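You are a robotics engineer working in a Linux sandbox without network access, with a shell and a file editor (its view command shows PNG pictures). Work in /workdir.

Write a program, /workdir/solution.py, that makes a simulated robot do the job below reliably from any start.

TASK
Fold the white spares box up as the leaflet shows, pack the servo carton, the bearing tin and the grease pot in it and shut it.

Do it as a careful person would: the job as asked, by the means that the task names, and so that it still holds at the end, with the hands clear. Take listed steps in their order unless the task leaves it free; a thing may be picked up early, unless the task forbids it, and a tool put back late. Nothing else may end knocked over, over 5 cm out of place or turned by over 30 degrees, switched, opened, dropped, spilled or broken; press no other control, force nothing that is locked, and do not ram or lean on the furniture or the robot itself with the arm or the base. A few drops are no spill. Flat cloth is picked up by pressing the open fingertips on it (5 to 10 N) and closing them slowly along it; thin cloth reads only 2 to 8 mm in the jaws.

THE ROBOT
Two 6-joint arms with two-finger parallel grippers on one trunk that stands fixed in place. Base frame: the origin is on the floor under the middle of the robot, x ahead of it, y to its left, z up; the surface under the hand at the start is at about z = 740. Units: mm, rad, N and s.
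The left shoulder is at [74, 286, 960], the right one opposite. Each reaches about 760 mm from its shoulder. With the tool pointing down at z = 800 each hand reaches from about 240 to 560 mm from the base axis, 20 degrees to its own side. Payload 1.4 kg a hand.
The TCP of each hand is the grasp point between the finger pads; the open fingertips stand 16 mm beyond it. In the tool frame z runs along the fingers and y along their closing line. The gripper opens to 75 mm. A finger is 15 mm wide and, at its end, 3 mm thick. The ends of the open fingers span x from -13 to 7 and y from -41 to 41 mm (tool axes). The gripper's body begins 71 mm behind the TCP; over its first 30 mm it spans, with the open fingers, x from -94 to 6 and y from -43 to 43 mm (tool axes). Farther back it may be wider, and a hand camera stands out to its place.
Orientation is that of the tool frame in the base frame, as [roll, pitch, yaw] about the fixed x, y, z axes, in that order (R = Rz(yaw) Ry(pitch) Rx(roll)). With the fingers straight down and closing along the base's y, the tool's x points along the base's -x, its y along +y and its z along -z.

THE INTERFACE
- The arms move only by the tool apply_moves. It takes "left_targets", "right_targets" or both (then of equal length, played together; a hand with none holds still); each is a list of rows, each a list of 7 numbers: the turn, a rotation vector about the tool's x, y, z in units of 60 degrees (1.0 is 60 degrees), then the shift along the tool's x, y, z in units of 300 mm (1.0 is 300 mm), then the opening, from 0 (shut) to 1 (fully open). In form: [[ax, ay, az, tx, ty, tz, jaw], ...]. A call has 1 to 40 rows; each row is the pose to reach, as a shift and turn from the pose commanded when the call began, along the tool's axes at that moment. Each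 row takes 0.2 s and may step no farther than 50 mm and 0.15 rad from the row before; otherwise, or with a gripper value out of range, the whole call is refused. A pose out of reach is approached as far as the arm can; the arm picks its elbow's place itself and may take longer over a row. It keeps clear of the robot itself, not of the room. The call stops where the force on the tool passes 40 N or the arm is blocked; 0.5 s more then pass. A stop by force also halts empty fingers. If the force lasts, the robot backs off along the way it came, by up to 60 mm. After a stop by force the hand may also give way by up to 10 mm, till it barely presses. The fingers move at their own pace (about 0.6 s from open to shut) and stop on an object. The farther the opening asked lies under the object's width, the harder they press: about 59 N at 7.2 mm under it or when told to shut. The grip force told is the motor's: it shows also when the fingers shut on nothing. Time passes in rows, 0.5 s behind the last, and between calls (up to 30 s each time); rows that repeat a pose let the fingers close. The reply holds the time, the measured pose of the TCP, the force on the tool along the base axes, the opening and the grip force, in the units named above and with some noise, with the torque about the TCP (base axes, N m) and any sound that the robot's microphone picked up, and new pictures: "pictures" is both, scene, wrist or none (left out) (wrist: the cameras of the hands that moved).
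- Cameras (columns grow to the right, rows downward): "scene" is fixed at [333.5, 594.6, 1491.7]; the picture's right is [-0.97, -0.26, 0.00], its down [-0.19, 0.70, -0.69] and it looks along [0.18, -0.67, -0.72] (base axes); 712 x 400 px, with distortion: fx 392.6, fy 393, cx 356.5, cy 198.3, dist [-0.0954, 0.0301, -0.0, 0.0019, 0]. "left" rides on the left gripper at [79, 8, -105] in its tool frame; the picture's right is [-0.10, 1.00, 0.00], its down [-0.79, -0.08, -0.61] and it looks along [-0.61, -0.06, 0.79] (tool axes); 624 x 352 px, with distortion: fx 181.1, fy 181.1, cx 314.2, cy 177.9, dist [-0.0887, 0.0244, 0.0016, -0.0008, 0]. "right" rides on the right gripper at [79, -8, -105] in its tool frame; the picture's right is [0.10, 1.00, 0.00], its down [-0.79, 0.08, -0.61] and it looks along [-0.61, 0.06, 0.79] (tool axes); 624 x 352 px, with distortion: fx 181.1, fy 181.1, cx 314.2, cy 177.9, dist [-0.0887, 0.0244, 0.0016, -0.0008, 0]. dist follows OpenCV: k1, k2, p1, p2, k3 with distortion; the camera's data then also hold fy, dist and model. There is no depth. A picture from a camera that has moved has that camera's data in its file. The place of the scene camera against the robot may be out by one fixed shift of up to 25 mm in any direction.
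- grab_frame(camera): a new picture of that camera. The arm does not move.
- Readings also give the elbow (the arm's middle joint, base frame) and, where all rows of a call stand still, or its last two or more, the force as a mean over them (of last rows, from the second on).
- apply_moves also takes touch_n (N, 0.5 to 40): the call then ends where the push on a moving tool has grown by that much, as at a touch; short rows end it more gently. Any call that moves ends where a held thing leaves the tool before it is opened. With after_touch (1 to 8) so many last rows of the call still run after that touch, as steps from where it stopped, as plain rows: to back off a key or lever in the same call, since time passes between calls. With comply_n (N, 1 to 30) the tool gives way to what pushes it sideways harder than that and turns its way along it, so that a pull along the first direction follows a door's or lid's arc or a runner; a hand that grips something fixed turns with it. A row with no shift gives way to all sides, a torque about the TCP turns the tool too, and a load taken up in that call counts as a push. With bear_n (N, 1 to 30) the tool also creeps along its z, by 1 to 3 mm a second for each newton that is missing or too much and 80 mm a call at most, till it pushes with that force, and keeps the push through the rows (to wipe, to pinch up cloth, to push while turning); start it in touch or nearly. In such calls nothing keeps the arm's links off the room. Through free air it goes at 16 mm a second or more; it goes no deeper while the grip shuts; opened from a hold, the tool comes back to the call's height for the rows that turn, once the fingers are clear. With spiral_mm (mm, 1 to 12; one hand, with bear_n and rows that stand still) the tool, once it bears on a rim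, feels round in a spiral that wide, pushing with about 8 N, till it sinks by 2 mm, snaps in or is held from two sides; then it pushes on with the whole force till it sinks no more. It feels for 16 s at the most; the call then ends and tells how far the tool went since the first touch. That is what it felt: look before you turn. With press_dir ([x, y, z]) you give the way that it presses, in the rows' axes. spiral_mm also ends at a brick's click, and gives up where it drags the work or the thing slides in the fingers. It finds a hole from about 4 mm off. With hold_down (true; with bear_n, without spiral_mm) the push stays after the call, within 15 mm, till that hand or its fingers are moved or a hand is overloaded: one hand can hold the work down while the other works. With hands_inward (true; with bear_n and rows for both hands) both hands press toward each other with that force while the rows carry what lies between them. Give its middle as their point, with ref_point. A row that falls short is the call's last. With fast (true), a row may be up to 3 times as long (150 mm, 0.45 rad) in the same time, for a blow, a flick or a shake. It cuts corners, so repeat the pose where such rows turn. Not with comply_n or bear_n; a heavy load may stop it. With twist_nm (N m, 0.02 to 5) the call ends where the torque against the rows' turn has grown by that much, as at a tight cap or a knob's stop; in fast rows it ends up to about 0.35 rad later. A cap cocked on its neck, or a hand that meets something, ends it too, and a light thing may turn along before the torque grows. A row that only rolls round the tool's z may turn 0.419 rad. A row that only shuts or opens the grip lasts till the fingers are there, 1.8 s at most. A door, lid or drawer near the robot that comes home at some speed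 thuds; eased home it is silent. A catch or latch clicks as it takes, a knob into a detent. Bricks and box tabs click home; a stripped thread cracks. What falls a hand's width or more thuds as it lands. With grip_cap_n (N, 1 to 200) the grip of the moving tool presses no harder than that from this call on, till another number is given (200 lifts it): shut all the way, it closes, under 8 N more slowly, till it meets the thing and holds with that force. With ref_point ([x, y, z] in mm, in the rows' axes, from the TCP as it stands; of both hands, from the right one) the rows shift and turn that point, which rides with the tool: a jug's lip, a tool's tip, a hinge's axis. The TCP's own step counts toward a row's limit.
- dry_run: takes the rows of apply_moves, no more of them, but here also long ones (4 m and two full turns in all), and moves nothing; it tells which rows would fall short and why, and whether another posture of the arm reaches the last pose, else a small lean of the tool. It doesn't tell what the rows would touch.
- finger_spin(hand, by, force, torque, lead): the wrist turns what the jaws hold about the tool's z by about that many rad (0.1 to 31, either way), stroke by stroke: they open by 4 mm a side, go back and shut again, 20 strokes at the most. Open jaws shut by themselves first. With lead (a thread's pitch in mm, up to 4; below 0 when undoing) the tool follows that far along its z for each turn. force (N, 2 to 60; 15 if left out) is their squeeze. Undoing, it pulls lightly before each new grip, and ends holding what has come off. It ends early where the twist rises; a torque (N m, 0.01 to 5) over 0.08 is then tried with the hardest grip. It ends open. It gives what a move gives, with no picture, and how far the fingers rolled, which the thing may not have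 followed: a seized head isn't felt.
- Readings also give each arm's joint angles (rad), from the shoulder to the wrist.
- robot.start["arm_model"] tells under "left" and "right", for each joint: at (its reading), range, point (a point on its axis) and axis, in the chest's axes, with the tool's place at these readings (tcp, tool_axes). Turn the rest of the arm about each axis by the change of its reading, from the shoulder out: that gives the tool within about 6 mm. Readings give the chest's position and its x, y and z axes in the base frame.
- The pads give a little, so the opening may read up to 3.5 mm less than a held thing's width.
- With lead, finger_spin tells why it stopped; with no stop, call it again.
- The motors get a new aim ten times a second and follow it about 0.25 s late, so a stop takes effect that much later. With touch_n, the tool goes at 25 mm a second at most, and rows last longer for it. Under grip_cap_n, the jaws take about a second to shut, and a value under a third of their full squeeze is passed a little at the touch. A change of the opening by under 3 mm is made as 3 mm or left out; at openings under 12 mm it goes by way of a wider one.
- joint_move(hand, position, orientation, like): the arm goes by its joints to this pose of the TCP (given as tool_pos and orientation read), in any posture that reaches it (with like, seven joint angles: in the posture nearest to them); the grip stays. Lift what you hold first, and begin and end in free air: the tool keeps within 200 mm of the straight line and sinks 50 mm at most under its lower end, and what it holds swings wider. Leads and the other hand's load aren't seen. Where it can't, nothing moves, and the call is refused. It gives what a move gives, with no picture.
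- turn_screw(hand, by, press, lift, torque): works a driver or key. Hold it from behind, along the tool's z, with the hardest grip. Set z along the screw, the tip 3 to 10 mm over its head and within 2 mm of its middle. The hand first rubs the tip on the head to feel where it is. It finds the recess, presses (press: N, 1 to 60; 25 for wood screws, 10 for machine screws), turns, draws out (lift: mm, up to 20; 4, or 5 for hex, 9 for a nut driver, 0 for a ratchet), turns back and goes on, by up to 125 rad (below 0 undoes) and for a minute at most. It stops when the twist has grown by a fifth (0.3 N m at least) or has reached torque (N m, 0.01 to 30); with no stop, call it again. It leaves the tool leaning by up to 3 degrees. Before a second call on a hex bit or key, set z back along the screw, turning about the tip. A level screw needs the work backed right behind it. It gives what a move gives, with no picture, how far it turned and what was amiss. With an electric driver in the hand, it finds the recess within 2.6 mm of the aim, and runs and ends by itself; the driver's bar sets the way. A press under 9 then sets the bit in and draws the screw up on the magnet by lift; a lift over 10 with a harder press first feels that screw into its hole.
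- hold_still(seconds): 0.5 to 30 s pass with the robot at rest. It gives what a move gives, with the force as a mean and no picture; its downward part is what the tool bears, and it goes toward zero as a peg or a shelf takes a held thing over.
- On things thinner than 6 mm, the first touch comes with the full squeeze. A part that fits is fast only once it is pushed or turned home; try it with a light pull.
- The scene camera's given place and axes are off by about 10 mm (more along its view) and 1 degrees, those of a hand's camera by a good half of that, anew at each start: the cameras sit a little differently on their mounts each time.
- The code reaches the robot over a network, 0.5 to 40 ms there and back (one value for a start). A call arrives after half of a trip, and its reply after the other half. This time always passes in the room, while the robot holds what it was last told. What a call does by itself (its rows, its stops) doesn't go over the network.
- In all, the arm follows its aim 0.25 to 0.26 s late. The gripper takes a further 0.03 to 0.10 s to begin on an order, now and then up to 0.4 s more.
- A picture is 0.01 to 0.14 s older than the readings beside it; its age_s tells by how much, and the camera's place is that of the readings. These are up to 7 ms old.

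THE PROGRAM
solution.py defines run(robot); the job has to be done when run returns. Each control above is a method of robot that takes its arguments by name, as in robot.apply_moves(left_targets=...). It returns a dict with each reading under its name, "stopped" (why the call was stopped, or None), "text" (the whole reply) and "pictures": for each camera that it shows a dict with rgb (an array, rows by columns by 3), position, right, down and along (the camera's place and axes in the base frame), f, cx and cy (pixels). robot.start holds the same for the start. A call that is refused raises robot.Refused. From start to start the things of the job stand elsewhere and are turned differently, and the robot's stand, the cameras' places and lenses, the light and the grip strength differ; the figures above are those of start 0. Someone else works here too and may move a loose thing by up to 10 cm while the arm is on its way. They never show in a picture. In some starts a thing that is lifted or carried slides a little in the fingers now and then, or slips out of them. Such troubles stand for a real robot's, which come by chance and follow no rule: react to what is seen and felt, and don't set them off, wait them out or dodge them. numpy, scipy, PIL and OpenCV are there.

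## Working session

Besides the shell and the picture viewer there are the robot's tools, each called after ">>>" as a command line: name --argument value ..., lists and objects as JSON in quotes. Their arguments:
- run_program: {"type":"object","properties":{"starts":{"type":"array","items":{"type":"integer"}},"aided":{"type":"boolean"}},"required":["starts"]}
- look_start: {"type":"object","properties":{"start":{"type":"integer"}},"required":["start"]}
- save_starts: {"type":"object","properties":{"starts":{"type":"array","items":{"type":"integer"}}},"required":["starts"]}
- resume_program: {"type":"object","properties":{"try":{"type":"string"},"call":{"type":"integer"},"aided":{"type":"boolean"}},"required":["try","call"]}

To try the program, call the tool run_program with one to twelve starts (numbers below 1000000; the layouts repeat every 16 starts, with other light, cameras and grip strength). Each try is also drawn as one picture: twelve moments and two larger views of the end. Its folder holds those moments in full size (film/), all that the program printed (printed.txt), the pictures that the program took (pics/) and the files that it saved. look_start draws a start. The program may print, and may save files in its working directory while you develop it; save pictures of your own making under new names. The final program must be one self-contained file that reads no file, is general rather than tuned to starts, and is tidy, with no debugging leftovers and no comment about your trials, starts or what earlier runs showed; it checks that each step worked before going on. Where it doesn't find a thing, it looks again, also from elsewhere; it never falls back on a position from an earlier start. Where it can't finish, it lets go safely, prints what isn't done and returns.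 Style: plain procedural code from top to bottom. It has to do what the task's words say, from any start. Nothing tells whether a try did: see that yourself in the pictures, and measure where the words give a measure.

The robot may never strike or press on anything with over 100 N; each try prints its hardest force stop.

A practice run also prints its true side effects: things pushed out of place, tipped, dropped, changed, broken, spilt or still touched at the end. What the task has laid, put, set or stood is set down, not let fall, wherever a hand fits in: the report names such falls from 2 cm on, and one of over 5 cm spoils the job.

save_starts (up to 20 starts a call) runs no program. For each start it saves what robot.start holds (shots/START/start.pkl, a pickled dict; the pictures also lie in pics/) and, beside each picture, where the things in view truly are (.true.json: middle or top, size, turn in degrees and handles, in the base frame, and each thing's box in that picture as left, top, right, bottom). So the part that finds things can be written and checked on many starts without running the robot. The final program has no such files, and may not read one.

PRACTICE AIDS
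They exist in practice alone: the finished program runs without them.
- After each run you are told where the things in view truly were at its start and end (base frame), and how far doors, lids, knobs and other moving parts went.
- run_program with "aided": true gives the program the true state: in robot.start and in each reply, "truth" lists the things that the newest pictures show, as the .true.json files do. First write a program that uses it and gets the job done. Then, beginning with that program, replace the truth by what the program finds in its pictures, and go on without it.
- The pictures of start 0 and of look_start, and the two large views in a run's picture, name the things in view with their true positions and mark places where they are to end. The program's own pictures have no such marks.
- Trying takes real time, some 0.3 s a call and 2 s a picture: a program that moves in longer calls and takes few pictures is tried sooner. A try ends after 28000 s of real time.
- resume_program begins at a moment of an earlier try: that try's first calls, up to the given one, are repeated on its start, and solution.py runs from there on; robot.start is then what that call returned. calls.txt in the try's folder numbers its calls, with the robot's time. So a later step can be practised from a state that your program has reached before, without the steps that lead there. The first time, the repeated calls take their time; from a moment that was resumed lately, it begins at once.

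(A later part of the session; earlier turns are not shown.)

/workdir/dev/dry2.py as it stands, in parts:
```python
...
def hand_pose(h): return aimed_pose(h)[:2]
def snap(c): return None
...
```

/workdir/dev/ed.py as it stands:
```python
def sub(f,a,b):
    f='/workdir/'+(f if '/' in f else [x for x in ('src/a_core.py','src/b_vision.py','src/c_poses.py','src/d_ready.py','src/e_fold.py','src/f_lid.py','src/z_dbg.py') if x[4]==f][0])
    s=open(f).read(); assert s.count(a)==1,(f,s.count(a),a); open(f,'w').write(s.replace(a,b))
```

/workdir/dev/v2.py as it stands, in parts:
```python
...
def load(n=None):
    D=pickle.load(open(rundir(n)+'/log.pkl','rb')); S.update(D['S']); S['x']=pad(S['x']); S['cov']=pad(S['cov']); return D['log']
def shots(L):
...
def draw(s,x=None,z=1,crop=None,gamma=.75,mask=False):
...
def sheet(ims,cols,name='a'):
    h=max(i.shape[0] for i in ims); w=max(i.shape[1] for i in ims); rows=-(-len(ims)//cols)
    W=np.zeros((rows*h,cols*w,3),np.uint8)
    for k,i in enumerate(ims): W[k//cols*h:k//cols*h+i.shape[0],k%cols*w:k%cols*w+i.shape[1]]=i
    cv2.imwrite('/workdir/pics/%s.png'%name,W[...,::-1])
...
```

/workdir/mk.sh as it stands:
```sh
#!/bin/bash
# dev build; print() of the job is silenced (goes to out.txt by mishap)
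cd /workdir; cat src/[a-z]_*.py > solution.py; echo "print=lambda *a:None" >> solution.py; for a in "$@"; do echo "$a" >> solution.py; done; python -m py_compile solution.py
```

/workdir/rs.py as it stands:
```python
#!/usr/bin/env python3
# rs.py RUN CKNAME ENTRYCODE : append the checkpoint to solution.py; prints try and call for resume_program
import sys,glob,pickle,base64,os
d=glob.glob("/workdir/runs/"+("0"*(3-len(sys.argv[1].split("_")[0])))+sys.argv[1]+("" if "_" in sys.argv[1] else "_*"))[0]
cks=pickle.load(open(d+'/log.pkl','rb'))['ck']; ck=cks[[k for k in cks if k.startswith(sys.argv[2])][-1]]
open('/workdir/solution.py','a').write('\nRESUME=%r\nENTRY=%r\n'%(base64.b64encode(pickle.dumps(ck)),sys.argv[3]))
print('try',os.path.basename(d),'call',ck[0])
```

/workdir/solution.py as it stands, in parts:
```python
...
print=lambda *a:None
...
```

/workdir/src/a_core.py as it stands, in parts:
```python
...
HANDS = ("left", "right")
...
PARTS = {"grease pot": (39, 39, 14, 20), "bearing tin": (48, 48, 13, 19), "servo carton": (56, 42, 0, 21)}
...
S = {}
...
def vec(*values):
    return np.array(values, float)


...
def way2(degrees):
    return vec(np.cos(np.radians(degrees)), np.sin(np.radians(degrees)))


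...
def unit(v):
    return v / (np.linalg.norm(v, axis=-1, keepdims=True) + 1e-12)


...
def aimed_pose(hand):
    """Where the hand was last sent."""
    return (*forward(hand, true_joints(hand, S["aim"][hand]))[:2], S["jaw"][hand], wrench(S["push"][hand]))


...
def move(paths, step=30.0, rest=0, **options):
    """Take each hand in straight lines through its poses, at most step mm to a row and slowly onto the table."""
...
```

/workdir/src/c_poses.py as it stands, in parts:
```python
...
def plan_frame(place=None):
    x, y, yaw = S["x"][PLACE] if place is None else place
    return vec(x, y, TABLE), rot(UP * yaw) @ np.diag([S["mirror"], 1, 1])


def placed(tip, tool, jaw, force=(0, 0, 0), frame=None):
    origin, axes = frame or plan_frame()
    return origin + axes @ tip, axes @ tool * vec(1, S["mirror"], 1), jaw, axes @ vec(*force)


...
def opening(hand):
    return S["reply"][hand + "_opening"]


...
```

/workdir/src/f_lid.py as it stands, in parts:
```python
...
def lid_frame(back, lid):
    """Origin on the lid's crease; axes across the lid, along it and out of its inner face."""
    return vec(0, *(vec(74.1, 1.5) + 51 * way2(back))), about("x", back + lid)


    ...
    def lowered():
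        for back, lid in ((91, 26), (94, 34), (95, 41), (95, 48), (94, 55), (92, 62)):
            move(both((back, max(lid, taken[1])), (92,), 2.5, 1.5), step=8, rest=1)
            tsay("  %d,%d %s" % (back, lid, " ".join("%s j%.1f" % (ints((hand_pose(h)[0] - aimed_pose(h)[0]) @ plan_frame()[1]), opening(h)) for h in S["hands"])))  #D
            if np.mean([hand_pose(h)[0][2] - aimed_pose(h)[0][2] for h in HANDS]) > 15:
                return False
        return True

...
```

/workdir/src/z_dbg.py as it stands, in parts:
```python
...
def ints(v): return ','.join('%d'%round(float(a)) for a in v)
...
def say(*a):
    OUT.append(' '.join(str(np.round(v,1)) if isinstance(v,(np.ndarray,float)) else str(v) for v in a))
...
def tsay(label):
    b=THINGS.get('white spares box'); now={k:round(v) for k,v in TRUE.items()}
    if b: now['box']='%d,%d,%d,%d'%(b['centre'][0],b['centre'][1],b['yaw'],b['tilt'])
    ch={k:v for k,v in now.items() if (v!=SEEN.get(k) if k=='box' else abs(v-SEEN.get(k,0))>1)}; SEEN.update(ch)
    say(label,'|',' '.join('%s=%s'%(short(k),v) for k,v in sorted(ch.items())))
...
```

```bash
cd /workdir; cat runs/068_start17/out.txt | cut -c1-150; cd dev; python v2.py 68_start17; python - <<'E'
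from v2 import *
L=load('68_start17'); SS=shots(L)
ims=[]
for k in (0,1,3,4):
    s=SS[k]; ims.append(draw(s,None,2.2,(150,60,474,290)))
sheet(ims,2)
E
```

```text
  hooked | B=41 BE+=100 BE-=99 box=373,10,-90,0 flap=101 F=90 FE+=90 FE-=90 I=98 lid=17 S+=89 S-=89 T=83 W-=2
  pinched j2.0 -2,-5,-2 | W-=0
  slid 442,-5,-2 | box=445,12,-89,0 lid=23
  pinched j2.0 0,-1,-3 | B=86 box=446,10,-89,0
  twisted -3,-2,2 j2.3 1,2,0 j2.6 | box=445,8,-88,0 flap=145 lid=21 W+=95 W-=92
  91,26 -1,1,2 j2.3 0,3,0 j2.6 | flap=142 lid=24 W+=93 W-=90
  94,34 1,1,2 j2.6 0,3,1 j2.3 | box=443,8,-88,0 lid=35
  95,41 1,1,2 j2.6 1,2,2 j2.6 | box=442,7,-88,0 lid=43
  95,48 2,0,2 j2.6 0,0,2 j2.6 | box=441,8,-89,0 lid=50
  94,55 2,0,2 j2.6 0,0,3 j2.6 | lid=57
  92,62 2,0,2 j2.6 0,0,4 j2.6 | lid=64
  open | box=444,10,-89,0 flap=101 lid=60 W+=87 W-=87
  off | box=444,9,-89,0
  rivals [(508, 1008), (323, 1349)]
OBS t976 508/1008 err 0,0,0 T-4 | 
DONE | 
END wall 163 cpu 6 clock 976 B=87 BE+=99 BE-=99 flap=101 F=89 FE+=89 FE-=89 I=96 lid=59 S+=88 S-=88 T=82 W+=86 W-=86
| shut: 0l 1r 2s 3l 4r 5s 6l 7r 
```

View /workdir/pics/a.png

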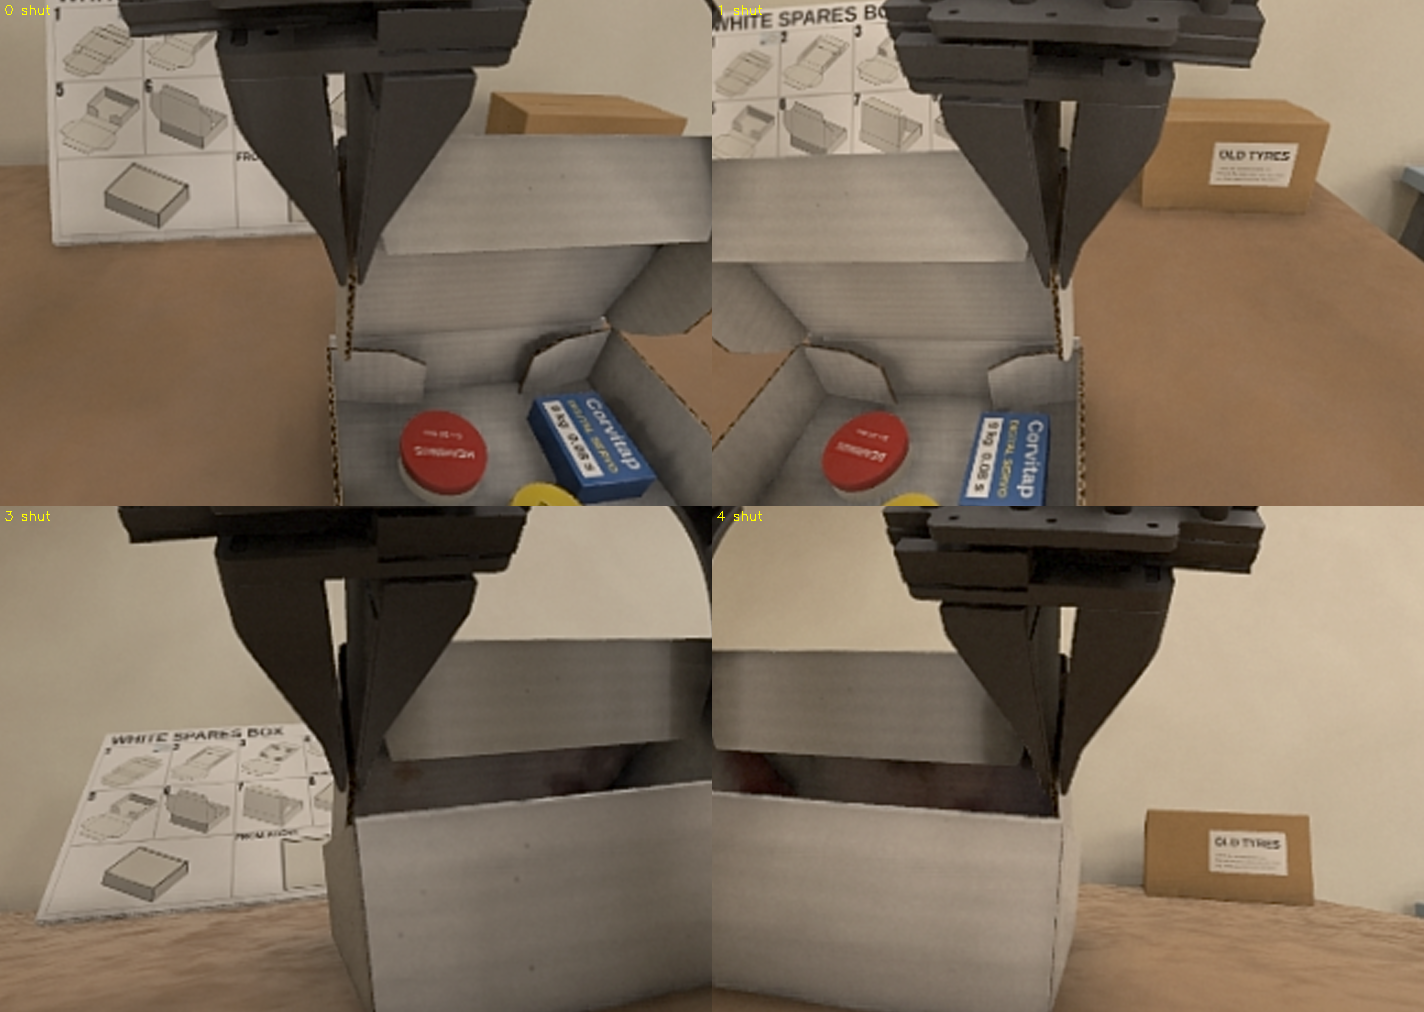

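```bash
cd /workdir/dev; sed -n 70,140p dry2.py; for c in 5 12 16; do echo cross $c; SUB="wing / 26 - 5 - cross=>wing / 26 - $c - cross" V=40 python dry2.py 1 700 250 tuck | grep -v obs; done
```

```text
            def led(q,f): return forward(h,q+wind_up(h,q,f)*1.07)[:2]
            a,b=led(S['aim'][h],S['push'][h]),led(t[i][0],t[i][2])
            rec('row',50-np.linalg.norm(b[0]-b[1][:,2]*16-a[0]+a[1][:,2]*16),h[0]+'mm'); rec('row',(.15-np.linalg.norm(rotvec(a[1].T@b[1])))*333,h[0]+'rad')
            S['aim'][h],S['jaw'][h],S['push'][h]=t[i]
        sp={h:spheres(h,S['aim'][h],S['jaw'][h]) for h in HANDS}
        (k,p),(k2,p2)=sp['left'],sp['right']; d=np.linalg.norm(p[:,None]-p2,axis=2)-RAD[k][:,None]-RAD[k2]
        a,b=np.unravel_index(d.argmin(),d.shape); rec('arms',d.min(),NM[k[a]]+'/'+NM[k2[b]])
        def led(h):
            q=S['aim'][h]; return q+wind_up(h,q,S['push'][h])*1.07
        (k,p),(k2,p2)=[spheres(h,led(h),S['jaw'][h]) for h in HANDS]; d=np.linalg.norm(p[:,None]-p2,axis=2)-RAD[k][:,None]-RAD[k2]
        a,b=np.unravel_index(d.argmin(),d.shape); rec('arms',d.min(),'C:'+NM[k[a]]+'/'+NM[k2[b]]+'#%d/%d'%(i,n))
        if os.environ.get('V') and d.min()<float(os.environ['V']): print(S['tag'],sys._getframe(2).f_lineno,i,n,round(d.min()),NM[k[a]],NM[k2[b]],(p[a]-plan_frame()[0])@plan_frame()[1],(p2[b]-plan_frame()[0])@plan_frame()[1])
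        for h,kk,pp in (('left',k,p),('right',k2,p2)):
            q=led(h); lo,hi=S['model'][h]['range'].T; m=np.minimum(q-lo,hi-q)+.05; rec('joint',100*m.min(),'C:%s%d'%(h[0],m.argmin()+1))
            a,b=beam(h,q,S['jaw'][h]); rec('beam',a,'C:'+b)
        for h in tracks:
            k,p=sp[h]; q=S['aim'][h]; lo,hi=S['model'][h]['range'].T; m=np.minimum(q-lo,hi-q); rec('joint',100*m.min(),'%s%d'%(h[0],m.argmin()+1))
            rec('beam',*beam(h,q,S['jaw'][h]))
            d=p[:,0]+1.15*RAD[k]-.57*(p[:,2]-740); rec('far',-d.max(),h[0]+NM[k[d.argmax()]])
            d=(p[:,2]-740-RAD[k]); d[k==0]=99; rec('table',d.min(),h[0]+NM[k[d.argmin()]])
            for name in PANELS:
                if (free or PAN) and (abs(fr[name][1][2,2])<.999 or fr[name][0][2]>745):
                    d=plate(fr,name,p)-RAD[k]
                    if d.min()<(12 if free else 0) and (free or k[d.argmin()]>1): rec(h[0]+('~' if free else ':')+name,d.min(),NM[k[d.argmin()]])
def report():
    for t,d in REP.items(): print('%-11s %3.0fs'%(t,ROWS[t]*.2),' '.join('%s=%d(%s)'%(k,v,w) for k,(v,w) in d.items() if v<{'arms':int(os.environ.get('ARMS',42)),'joint':8,'beam':30,'table':5,'row':2,'far':15-far}.get(k,99)))
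def setf(**k):
    for n,v in k.items():
        for c in CREASES:
            if c.rstrip('+-')==n.replace('_',' '): expect(c,v,1)
def step(tag,f,*a,after={},**k):
    if ONLY and not any(tag.startswith(o) for o in ONLY):
        after=dict({'roll':dict(front=90,top=80,inner=99),'flatten':dict(back=4),'flapnip':dict(flap=19)}.get(tag,{}),**after)
        if tag=='raise2' or tag=='raise1': S['stage']='open'
        if tag=='flatten': S['stage']='lid'
        if tag[:4]=='turn': S['stage']='turned'; S['x'][PLACE]=S['shut place']
        if tag=='slide': S['x'][PLACE]=S['lid place']
        for n,v in after.items(): (setf(**{n:v}) if n not in CREASES else expect(n,v,1))
        for h in HANDS: p=_reach(h,viewpoint(h)); S['aim'][h]=joints_for(h,p,home_joints(h,p[0]))
        return
    S['tag']=tag; XS[0]=S['x'].copy()
    try: f(*a)
    except Trouble as e:
        import traceback; print(tag,'TROUBLE',e,[(f.name,f.lineno) for f in traceback.extract_tb(e.__traceback__)][1:])
    for n,v in after.items(): (setf(**{n:v}) if n not in CREASES else expect(n,v,1))
    XS[0]=None; S['tag']=tag+'/obs'
    try: observe()
    except Trouble as e: print(tag,'obs TROUBLE',e)
def chain():
    for side in(1,-1):
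        n=panel('side',side); step('nip%d'%side,fold_side,side,after={n:19}); step('side%d'%side,fold_side,side,after={n:84}); S['x'][PLACE]=S['body place']
    step('fnip',lift_front_edge,after={'top':5,'inner':17})
    step('ears1',fold_ears,1,after={'back_ear':72}); step('ears-1',fold_ears,-1,after={'front_ear':72})
    step('front',raise_front,after={'front':42,'top':9,'inner':20,'front_ear':85,'side':88})
    step('drag',drag_blank,S['body place']+vec(30,-60,.2)); step('drag2',drag_blank,S['body place'])
    step('fcrease',crease_top,after={'front':50,'top':35,'inner':24})
    step('right1',right_side,1); step('right-1',right_side,-1)
    step('roll',roll_front,after={'side':89,'front_ear':90}); step('pears',press_ears,after={'back_ear':93})
    S['stage']='lid'
    step('slide',slide_box,S['lid place'],0); step('raise1',raise_lid,100,after={'back':48,'lid':0}); step('flatten',flatten_lid)
    step('flapnip',fold_flap); step('flap',fold_flap,after={'flap':98}); step('raise2',raise_lid,120,after={'back':50,'lid':10})
    step('turn',turn_box); step('turn2',turn_box); step('pack',pack); setf(back=42,lid=8); step('tuck',tuck_wings,after=dict(back=44,lid=26,wing=50)); step('turn3',turn_box); step('tuck2',tuck_wings,after=dict(back=84,lid=62,wing=88)); step('push',push_lid)
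if __name__=='__main__':
    S['mirror']=m=int(sys.argv[1]); far=float(sys.argv[2]); near=float(sys.argv[3]); ONLY=sys.argv[4:]
    S['hands'],S['stage']=HANDS[::m],'body'
    depth = np.clip(near + 100, 385, 400)
    S["blank place"] = table_place(min(depth, far - 178), 30, 20)
    S["body place"] = table_place(min(float(os.environ.get('BX',396)), far - float(os.environ.get('BF',143))), 30, float(os.environ.get('BY',20)))
    S["lid place"] = table_place(min(depth, far - 140), -60, 0)
    S["shut place"] = table_place(min(depth - 18, far - 140), 0, -90); S["tuck depth"] = min(440, far - 92)
    if os.environ.get('CAL'):
cross 5
tuck 182 7 21 39 j5 j5 [-68.6  18.8 338.1] [ 68.7  18.8 338. ]
tuck 182 8 21 39 j5 j5 [-68.2  19.5 338.4] [ 68.3  19.5 338.3]
tuck 182 9 21 38 j5 j5 [-68.1  20.1 338.7] [ 68.2  20.1 338.6]
tuck 182 10 21 38 j5 j5 [-68.2  20.4 338.9] [ 68.3  20.4 338.8]
tuck 182 11 21 39 j5 j5 [-68.5  20.5 339. ] [ 68.6  20.5 338.9]
tuck 182 12 21 40 j5 j5 [-68.8  21.4 339.6] [ 68.9  21.3 339.5]
tuck2 92 3 4 38 j5 j5 [-71.1   3.3 325.7] [ 49.6 -39.3 279.4]
tuck2 171 0 13 39 j5 j5 [-71.1   3.3 325.7] [ 57.8 -28.7 292.5]
tuck2 182 3 13 39 j5 j5 [-68.7   4.4 332.7] [ 68.7   4.4 332.6]
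tuck2 182 4 13 40 j5 j5 [-69.    5.2 333.4] [ 69.    5.2 333.2]
tuck         45s arms=38(C:j5/j5#9/21@tuck_wings:182<chain:131) lean=-9(l@hook:117<lift_by_wing:121)
tuck2        43s arms=38(C:j5/j5#3/4@lift_off:92<let_go:98)
cross 12
tuck         45s arms=41(fback/j5@lift_by_wing:122<tuck_wings:159) joint=0(r4@tuck_wings:194<chain:131) beam=13(C:rwrist@tuck_wings:194<chain:131) lean=-9(l@hook:117<lift_by_wing:121)
tuck2        43s joint=0(r4@tuck_wings:194<chain:131) beam=13(C:rwrist@tuck_wings:194<chain:131)
cross 16
tuck TROUBLE the left hand does not reach [402.  96. 808.] [('tuck_wings', 192), ('move', 364), ('reachable', 61), ('reachable', 278)]
tuck2 TROUBLE the left hand does not reach [402.  96. 808.] [('tuck_wings', 192), ('move', 364), ('reachable', 61), ('reachable', 278)]
tuck         40s arms=41(fback/j5@lift_by_wing:122<tuck_wings:159) joint=2(r4@tuck_wings:188<chain:131) beam=-1(C:rwrist@lowered:150<tuck_wings:185) table=-2(rcam@lowered:150<tuck_wings:185) lean=-9(l@hook:117<lift_by_wing:121)
tuck2        38s joint=2(r4@tuck_wings:188<chain:131) beam=-1(C:rwrist@lowered:150<tuck_wings:185) table=-2(rcam@lowered:150<tuck_wings:185)
```

```bash
cd /workdir; cat > dev/x1.py <<'E'
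G=dict(y=106,out=34,cross=0,splay=.06,inward=3)
def on_wing(side, back, lid, wing, jaw, away=0.0, force=(0, 0, 0), cross=0.0, aside=0.0):
    origin, axes = lid_frame(back, lid)
    out, along, (c, s) = vec(side * way2(wing)[0], 0, way2(wing)[1]), vec(0, 1, 0), way2(wing / 26 - 5 - cross - G['cross'])
    up, across = c * along - s * out, c * out + s * along
    up = unit(up + G['splay'] * (wing / 90) ** 2 * side * np.cross(along, out))
    tip = vec((87.2 + aside) * side, G['y'], 0) + G['out'] * out + away * up
    return placed(origin + axes @ tip, axes @ np.array([across, np.cross(-up, across), -up]).T, jaw, force)
def trials(taken,sides,VAR):
    def both(angles,inward): return {h:[on_wing(side,*taken,a,0,0,(-side*inward*(a/90)**2,-.4,-1)) for a in angles] for h,side in sides.items()}
    G0=dict(G)
    for i,v in enumerate(VAR):
        if i:
            move(both((75,55),0),step=10)
            for h,side in sides.items():
                old=dict(G)
                move({h:[on_wing(side,*taken,52,0)]}); move({h:[on_wing(side,*taken,52,16)]},rest=2)
                G.update(G0); G.update(v)
                move({h:[on_wing(side,*taken,52,16,8),on_wing(side,*taken,52,16)]},step=8); move({h:[on_wing(side,*taken,52,0)]},rest=4)
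                if side<0: G.update(old)
            tsay('   pin '+' '.join("%s j%.1f" % (ints((hand_pose(h)[0] - aimed_pose(h)[0]) @ plan_frame()[1]), opening(h)) for h in S["hands"]))
        move(both((60,80,95) if i else (0,30,60,80,95),G['inward']),step=10,rest=2)
        say(v,' '.join("%s j%.1f" % (ints((hand_pose(h)[0] - aimed_pose(h)[0]) @ plan_frame()[1]), opening(h)) for h in S["hands"]),'flap %d W %d %d'%(TRUE['flap'],TRUE['wing-'],TRUE['wing+']),'box',ints([*THINGS['white spares box']['centre'][:2],THINGS['white spares box']['yaw']]))
    raise KeyboardInterrupt
E
cd dev; python - <<'E'
from ed import sub
sub('f','''    for angles in ((0, 30, 60, 80, 95), (80, 70, 96), (80, 70, 97)):''','''    if globals().get("VAR"): trials(taken, sides, VAR)  #D
    for angles in ((0, 30, 60, 80, 95), (80, 70, 96), (80, 70, 97)):''')
E
cd ..; ./mk.sh "$(cat dev/x1.py)" "VAR=[{},{},{'y':109},{'y':112},{'y':103},{'y':100},{'y':97},{'out':38},{'out':38,'y':110},{'out':38,'y':102},{'out':30},{'out':30,'y':110},{'out':30,'y':102},{'cross':7},{'cross':7,'out':38,'y':109},{'cross':15},{'splay':0},{'splay':-.06},{'splay':0,'y':110},{}]"; ./rs.py 67_start17 'pack' 'S["tag"]="shut"; S["place"]=None; tuck_wings(); observe()'
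```

```text
try 067_start17 call 544
```

>>> resume_program --try "067_start17" --call 544 --aided true

```text
start 17: the program ran to its end; ended at 1212 s after 196 calls; force stops 0; side effects: spares box right dust is still touched; spares box left dust is still touched; picture: runs/069_start17/film.png
truly, at the start (base frame, mm): white spares box middle [431.0, 132.0, 741.0], turned 1.0 degrees; servo carton middle [405.0, -156.0, 750.0], turned 145.0 degrees; white spares box inside top [431.0, 134.0, 743.0], turned 1.0 degrees; bearing tin middle [570.0, -155.0, 749.0], turned 97.0 degrees; grease pot middle [615.0, -75.0, 750.0], turned -112.0 degrees; white spares box left side middle [314.0, 129.0, 741.0], turned to -0.0 degrees (shut 90.0, open 0.0); white spares box left back ear middle [311.0, 228.0, 741.0], turned to 0.0 degrees (shut 90.0, open 0.0); white spares box back wall middle [428.0, 232.0, 741.0], turned to -0.0 degrees (shut 90.0, open 0.0); white spares box left front ear middle [316.0, 29.0, 741.0], turned to -0.0 degrees (shut 90.0, open 0.0); white spares box front wall middle [433.0, 32.0, 741.0], turned to -0.0 degrees (shut 90.0, open 0.0); white spares box left lid wing middle [319.0, 327.0, 741.0], turned to 0.0 degrees (shut 90.0, open 0.0); white spares box inner wall middle [435.0, -25.0, 741.0], turned to -0.0 degrees (shut 90.0, open 0.0); white spares box wall top middle [434.0, 3.0, 741.0], turned to -0.0 degrees (shut 90.0, open 0.0); white spares box lid middle [426.0, 326.0, 741.0], turned to -0.0 degrees (shut 90.0, open 0.0); white spares box right side middle [548.0, 135.0, 741.0], turned to 0.0 degrees (shut 90.0, open 0.0); white spares box right back ear middle [545.0, 234.0, 741.0], turned to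 0.0 degrees (shut 90.0, open 0.0)
truly, at the end (base frame, mm): white spares box middle [456.0, 7.0, 742.0], turned -89.0 degrees; servo carton middle [475.0, -45.0, 753.0], turned -179.0 degrees; white spares box inside top [458.0, 7.0, 743.0], turned -89.0 degrees; bearing tin middle [478.0, 40.0, 752.0], turned 80.0 degrees; grease pot middle [430.0, -1.0, 753.0], turned -134.0 degrees; white spares box left lid wing middle [491.0, 103.0, 854.0], turned to 64.0 degrees (shut 90.0, open 0.0); white spares box right lid wing middle [495.0, -86.0, 854.0], turned to 68.6 degrees (shut 90.0, open 0.0); white spares box lid flap middle [469.0, 7.0, 911.0], turned to 101.6 degrees (shut 90.0, open 0.0); white spares box lid middle [511.0, 8.0, 857.0], turned to 24.0 degrees (shut 90.0, open 0.0); white spares box left side middle [454.0, 99.0, 767.0], turned to 88.8 degrees (shut 90.0, open 0.0); white spares box right side middle [459.0, -85.0, 767.0], turned to 88.8 degrees (shut 90.0, open 0.0); white spares box left back ear middle [521.0, 72.0, 768.0], turned to 99.2 degrees (shut 90.0, open 0.0); white spares box right back ear middle [524.0, -55.0, 768.0], turned to 99.3 degrees (shut 90.0, open 0.0); white spares box left front ear middle [384.0, 68.0, 768.0], turned to 89.6 degrees (shut 90.0, open 0.0); white spares box right front ear middle [387.0, -58.0, 768.0], turned to 89.6 degrees (shut 90.0, open 0.0); white spares box wall top middle [385.0, 5.0, 793.0], turned to 82.4 degrees (shut 90.0, open 0.0)
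truly, parts that move: white spares box left side turns from 90 (shut) to 0 (open) degrees: -0 at the start, -0 to 88.8 on the way, 88.8 at the end; white spares box left back ear turns from 90 (shut) to 0 (open) degrees: 0 at the start, 0 to 99.4 on the way, 99.2 at the end; white spares box back wall turns from 90 (shut) to 0 (open) degrees: -0 at the start, -0 to 86.4 on the way, 86 at the end; white spares box left front ear turns from 90 (shut) to 0 (open) degrees: -0 at the start, -0 to 89.6 on the way, 89.6 at the end; white spares box front wall turns from 90 (shut) to 0 (open) degrees: -0 at the start, -0 to 89.7 on the way, 89.5 at the end; white spares box left lid wing turns from 90 (shut) to 0 (open) degrees: 0 at the start, -0.5 to 95.4 on the way, 64 at the end; white spares box inner wall turns from 90 (shut) to 0 (open) degrees: -0 at the start, -0 to 98 on the way, 96.8 at the end; white spares box wall top turns from 90 (shut) to 0 (open) degrees: -0 at the start, -0 to 82.6 on the way, 82.4 at the end
```

```bash
cd /workdir; grep -v "   pin" runs/069_start17/out.txt | cut -c1-150
```

```text
  hooked | B=74 BE+=100 BE-=99 box=373,10,-90,0 flap=101 F=90 FE+=90 FE-=90 I=98 lid=18 S+=89 S-=89 T=83 W-=2
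  pinched j2.0 -2,-4,-2 | W-=0
  slid 442,-4,-2 | box=446,12,-89,0 lid=22
  pinched j2.0 0,-1,-3 | B=86 box=446,11,-89,0
{} -2,-2,3 j2.6 0,3,0 j2.6 flap 142 W 91 96 box 444,7,-87
{} -2,-3,0 j2.6 2,1,0 j2.3 flap 126 W 90 94 box 445,6,-88
{'y': 109} -4,-2,1 j2.3 3,0,-1 j2.3 flap 112 W 87 92 box 446,6,-88
{'y': 112} -2,-1,1 j2.3 2,1,0 j2.3 flap 103 W 89 94 box 447,6,-88
{'y': 103} 0,-2,1 j2.3 2,1,2 j2.3 flap 130 W 92 95 box 447,6,-89
{'y': 100} 0,-2,-1 j2.3 2,2,2 j2.6 flap 134 W 92 96 box 449,6,-89
{'y': 97} 0,-2,1 j2.6 2,0,1 j2.6 flap 132 W 92 96 box 451,6,-89
{'out': 38} 0,0,1 j2.3 0,1,0 j2.0 flap 102 W 93 96 box 453,7,-89
{'out': 38, 'y': 110} 1,1,0 j2.0 1,0,-1 j2.0 flap 101 W 94 96 box 453,7,-89
{'out': 38, 'y': 102} 0,0,1 j2.3 1,1,0 j2.3 flap 117 W 93 95 box 453,7,-89
{'out': 30} -3,-2,1 j2.3 5,-1,-1 j2.3 flap 116 W 89 90 box 454,7,-89
{'out': 30, 'y': 110} -1,1,1 j2.0 2,1,-1 j2.3 flap 101 W 92 92 box 455,7,-89
{'out': 30, 'y': 102} -1,0,1 j2.3 3,1,2 j2.3 flap 126 W 92 92 box 457,7,-90
{'cross': 7} 1,-2,0 j2.0 1,-1,-2 j2.3 flap 101 W 94 95 box 457,7,-89
{'cross': 7, 'out': 38, 'y': 109} 2,0,1 j2.0 0,-2,-1 j2.0 flap 101 W 95 96 box 456,7,-89
{'cross': 15} 0,4,5 j2.0 1,4,4 j2.0 flap 101 W 94 95 box 456,7,-89
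{'splay': 0} -3,-2,1 j2.0 4,0,-2 j2.0 flap 115 W 89 91 box 456,6,-89
!! left hand ou row 4 (row 4: the arm would meet the other arm; short by 5.0 mm and 0.087 rad)
EXC Trouble('a move ended early: row 4 (row 4: the arm would meet the other arm; short by 5.0 mm and 0.087 rad)') [('<module>', 1), ('tuck_wings', 197
at exc | B=86 box=456,7,-89,0 lid=24 W+=69 W-=64
END wall 1050 cpu 9 clock 1211 B=86 BE+=99 BE-=99 flap=101 F=89 FE+=89 FE-=89 I=96 lid=24 S+=88 S-=88 T=82 W+=68 W-=64
```

```bash
cd /workdir/dev; python - <<'E'
from ed import sub
sub('f','''    if globals().get("VAR"): trials(taken, sides, VAR)  #D
''','''    thickness = sum(map(opening, HANDS))
''')
sub('f','''        if globals().get("PICS"): [snap(c) for c in HANDS + ("scene",)]  #D
        if lowered():
''','''        # Jaws that are forced open tell that the inner fingers are caught on the flap's edges.
        if sum(map(opening, HANDS)) > thickness + 1.9 and angles[-1] < 97:
            continue
        if lowered():
''')
sub('f','''    if globals().get("PICS"): [snap(c) for c in HANDS + ("scene",)]  #D
''','')
sub('f','vec((87.2 + aside) * side, 106, 0) + 34 * out','vec((87.2 + aside) * side, 107, 0) + 38 * out')
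sub('f','''edge = origin + axes @ vec(-87.2 - 34 * c, 119, 34 * s)''','''edge = origin + axes @ vec(-87.2 - 35 * c, 119, 35 * s)''')
E
python dry2.py 1 700 250 tuck | grep -v obs; python dry2.py -1 524 150 tuck | grep -v obs; python dry2.py 1 524 150 tuck | grep -v obs
```

```text
tuck         45s arms=41(fback/j5@lift_by_wing:125<tuck_wings:159) lean=-9(l@hook:117<lift_by_wing:121)
tuck2        43s arms=39(C:j5/j5#3/4@lift_off:92<let_go:98)
tuck         44s arms=41(j5/fback@lift_by_wing:125<tuck_wings:159) far=-509(rtip) lean=-9(r@hook:117<lift_by_wing:121)
tuck2        43s arms=38(C:j5/j5#3/4@lift_off:92<let_go:98)
tuck         44s arms=41(fback/j5@lift_by_wing:125<tuck_wings:159) far=-509(ltip) lean=-9(l@hook:117<lift_by_wing:121)
tuck2        43s arms=38(C:j5/j5#3/4@lift_off:92<let_go:98)
```

```bash
cd /workdir/dev; cat > jump.py <<'E'
from v2 import *
for d in sorted(glob.glob('/workdir/runs/0%s_*'%sys.argv[1])):
    L=load(os.path.basename(d).lstrip('0')); last={}; o=''; held=0; jaw=75
    for e in L:
        r=e.get('reply')
        if not r: continue
        if 'right_opening' in r:
            t=r['clock']; tip=np.array(r['right_tool_pos']); tl=np.array(r['left_tool_pos'])
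            if 30<r['right_opening']<50 and r['right_grip_force']>10: held=t
        for q in r.get('truth',[]):
            n=q['name']
            if n in PARTS or n=='white spares box':
                p=np.array(q['centre'])
                if n in last and np.linalg.norm(p-last[n][0])>(12 if n in PARTS else 45):
                    if n in PARTS and held<last[n][1]-.1 and not e['tag'].startswith('shut') or n not in PARTS and not e['tag'].startswith(('drag','slide','turn','shut')):
                        o+='\n   t%.0f-%.0f %s %s %s>%s r%s'%(last[n][1],t,e['tag'],n,last[n][0].round(),p.round(),tip.round())
                last[n]=(p,t)
    print(os.path.basename(d)[2:],o) if o else None
E
python jump.py '6[567]' | cut -c1-160
```

```text
5_start2 
   t541-542 roll the front over white spares box [410.  21. 741.]>[412.  17. 802.] r[416. -41. 840.]
   t542-544 roll the front over white spares box [412.  17. 802.]>[413.  15. 741.] r[ 408. -125.  884.]
6_start10 
   t598-600 roll the front over and lock it white spares box [418.  35. 741.]>[418.  25. 802.] r[430. -34. 834.]
   t600-601 roll the front over and lock it white spares box [418.  25. 802.]>[415.  23. 741.] r[ 433. -120.  882.]
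   t647-649 roll the front over and lock it white spares box [427.  18. 741.]>[424.   9. 804.] r[434. -51. 837.]
   t649-650 roll the front over and lock it white spares box [424.   9. 804.]>[423.   0. 741.] r[ 437. -135.  883.]
   t702-703 roll the front over and lock it white spares box [434.  -1. 741.]>[433. -14. 806.] r[442. -73. 836.]
   t703-705 roll the front over and lock it white spares box [433. -14. 806.]>[430. -11. 741.] r[ 443. -156.  883.]
   t750-752 roll the front over and lock it white spares box [439. -15. 742.]>[439. -24. 809.] r[449. -84. 836.]
   t752-753 roll the front over and lock it white spares box [439. -24. 809.]>[435. -26. 741.] r[ 450. -168.  884.]
   t840-842 roll the front over and lock it white spares box [443. -35. 742.]>[443. -42. 803.] r[ 456. -100.  836.]
   t842-843 roll the front over and lock it white spares box [443. -42. 803.]>[442. -48. 741.] r[ 458. -185.  882.]
   t888-890 roll the front over and lock it white spares box [450. -54. 742.]>[450. -62. 805.] r[ 461. -120.  837.]
   t890-891 roll the front over and lock it white spares box [450. -62. 805.]>[447. -63. 741.] r[ 465. -203.  884.]
   t936-938 roll the front over and lock it white spares box [452. -69. 742.]>[455. -77. 806.] r[ 467. -135.  837.]
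   t938-940 roll the front over and lock it white spares box [455. -77. 806.]>[451. -77. 741.] r[ 469. -220.  881.]
   t987-988 roll the front over and lock it white spares box [456. -84. 741.]>[458. -91. 809.] r[ 471. -150.  836.]
   t988-990 roll the front over and lock it white spares box [458. -91. 809.]>[455. -91. 741.] r[ 475. -233.  885.]
6_start13 
   t911-914 pack the parts bearing tin [ 453. -318.  749.]>[ 385. -244.  749.] r[ 445. -319.  756.]
6_start4 
   t41-45 clear bearing tin [ 552. -212.  749.]>[ 628. -239.  749.] r[ 543. -212.  756.]
7_start22 
   t95-98 clear servo carton [ 376. -284.  750.]>[ 358. -262.  750.] r[ 372. -287.  827.]
   t98-98 clear servo carton [ 358. -262.  750.]>[ 337. -236.  750.] r[ 372. -287.  827.]
7_start31 
   t903-907 pack the parts grease pot [ 533. -274.  750.]>[ 552. -340.  750.] r[ 526. -280.  755.]
```

```bash
cd /workdir/dev; cat > pt.py <<'E'
from v2 import *
L=load(sys.argv[1]); last={}
for e in L:
    r=e.get('reply')
    if not r or not (e['tag'] or '').startswith(sys.argv[2]): continue
    o=''
    for q in r.get('truth',[]):
        n=q['name']
        if n in PARTS:
            p=np.array([*q['centre'],q['tilt']])-(0,0,740,0)
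            if n not in last or np.linalg.norm(p-last[n])>3: o+=' %s %s'%(n[:5],p.round().astype(int))
            last[n]=p
    if 'right_opening' in r and (o or r['stopped'] or r.get('heard')): print('t%.0f'%r['clock'],(np.array(r['right_tool_pos'])-(0,0,756)).round().astype(int),'j%.0f'%r['right_opening'],o,(r['stopped'] or '')[:60],r.get('heard') or '')
E
python pt.py 67_start22 clear | head -20; python pt.py 67_start22 pack
```

```text
t25 [492 195  70] j75  servo [378 -34  10   0] beari [ 579 -124    9    0] greas [ 514 -204   10    0]  
t37 [ 509 -210   -1] j37  greas [ 515 -209   10    0]  
t41 [ 522 -267   -1] j37  greas [ 529 -264   10    1]  
t68 [ 458 -312   -1] j47  beari [ 463 -311   10    2]  
t80 [373 -38  -1] j42  servo [373 -34  11   0]  
t85 [ 380 -313   37] j17  servo [ 376 -284   10    0] stopped in row 21 (right hand): the held thing left the tool 
t98 [ 372 -287   71] j75  servo [ 358 -262   10    0]  
t110 [ 360 -311    0] j42  servo [ 365 -311   11    1]  
t968 [ 377 -171  131] j0  servo [ 365 -311   10    0] beari [ 463 -311    9    0] greas [ 529 -264   10    0]  
t991 [333 -13   3] j37  greas [341  -9  13   1]  
t1006 [ 362 -185   58] j27  beari [ 402 -227    9    0] stopped in row 11 (right hand): the held thing left the tool 
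t1045 [377  29   3] j47  beari [385  33  13   2]  
t1058 [ 366 -308   64] j27  servo [ 369 -315   10    0] stopped in row 5 (right hand): the held thing left the tool; 
t1097 [370 -50   2] j42  servo [376 -46  14   1]  
```

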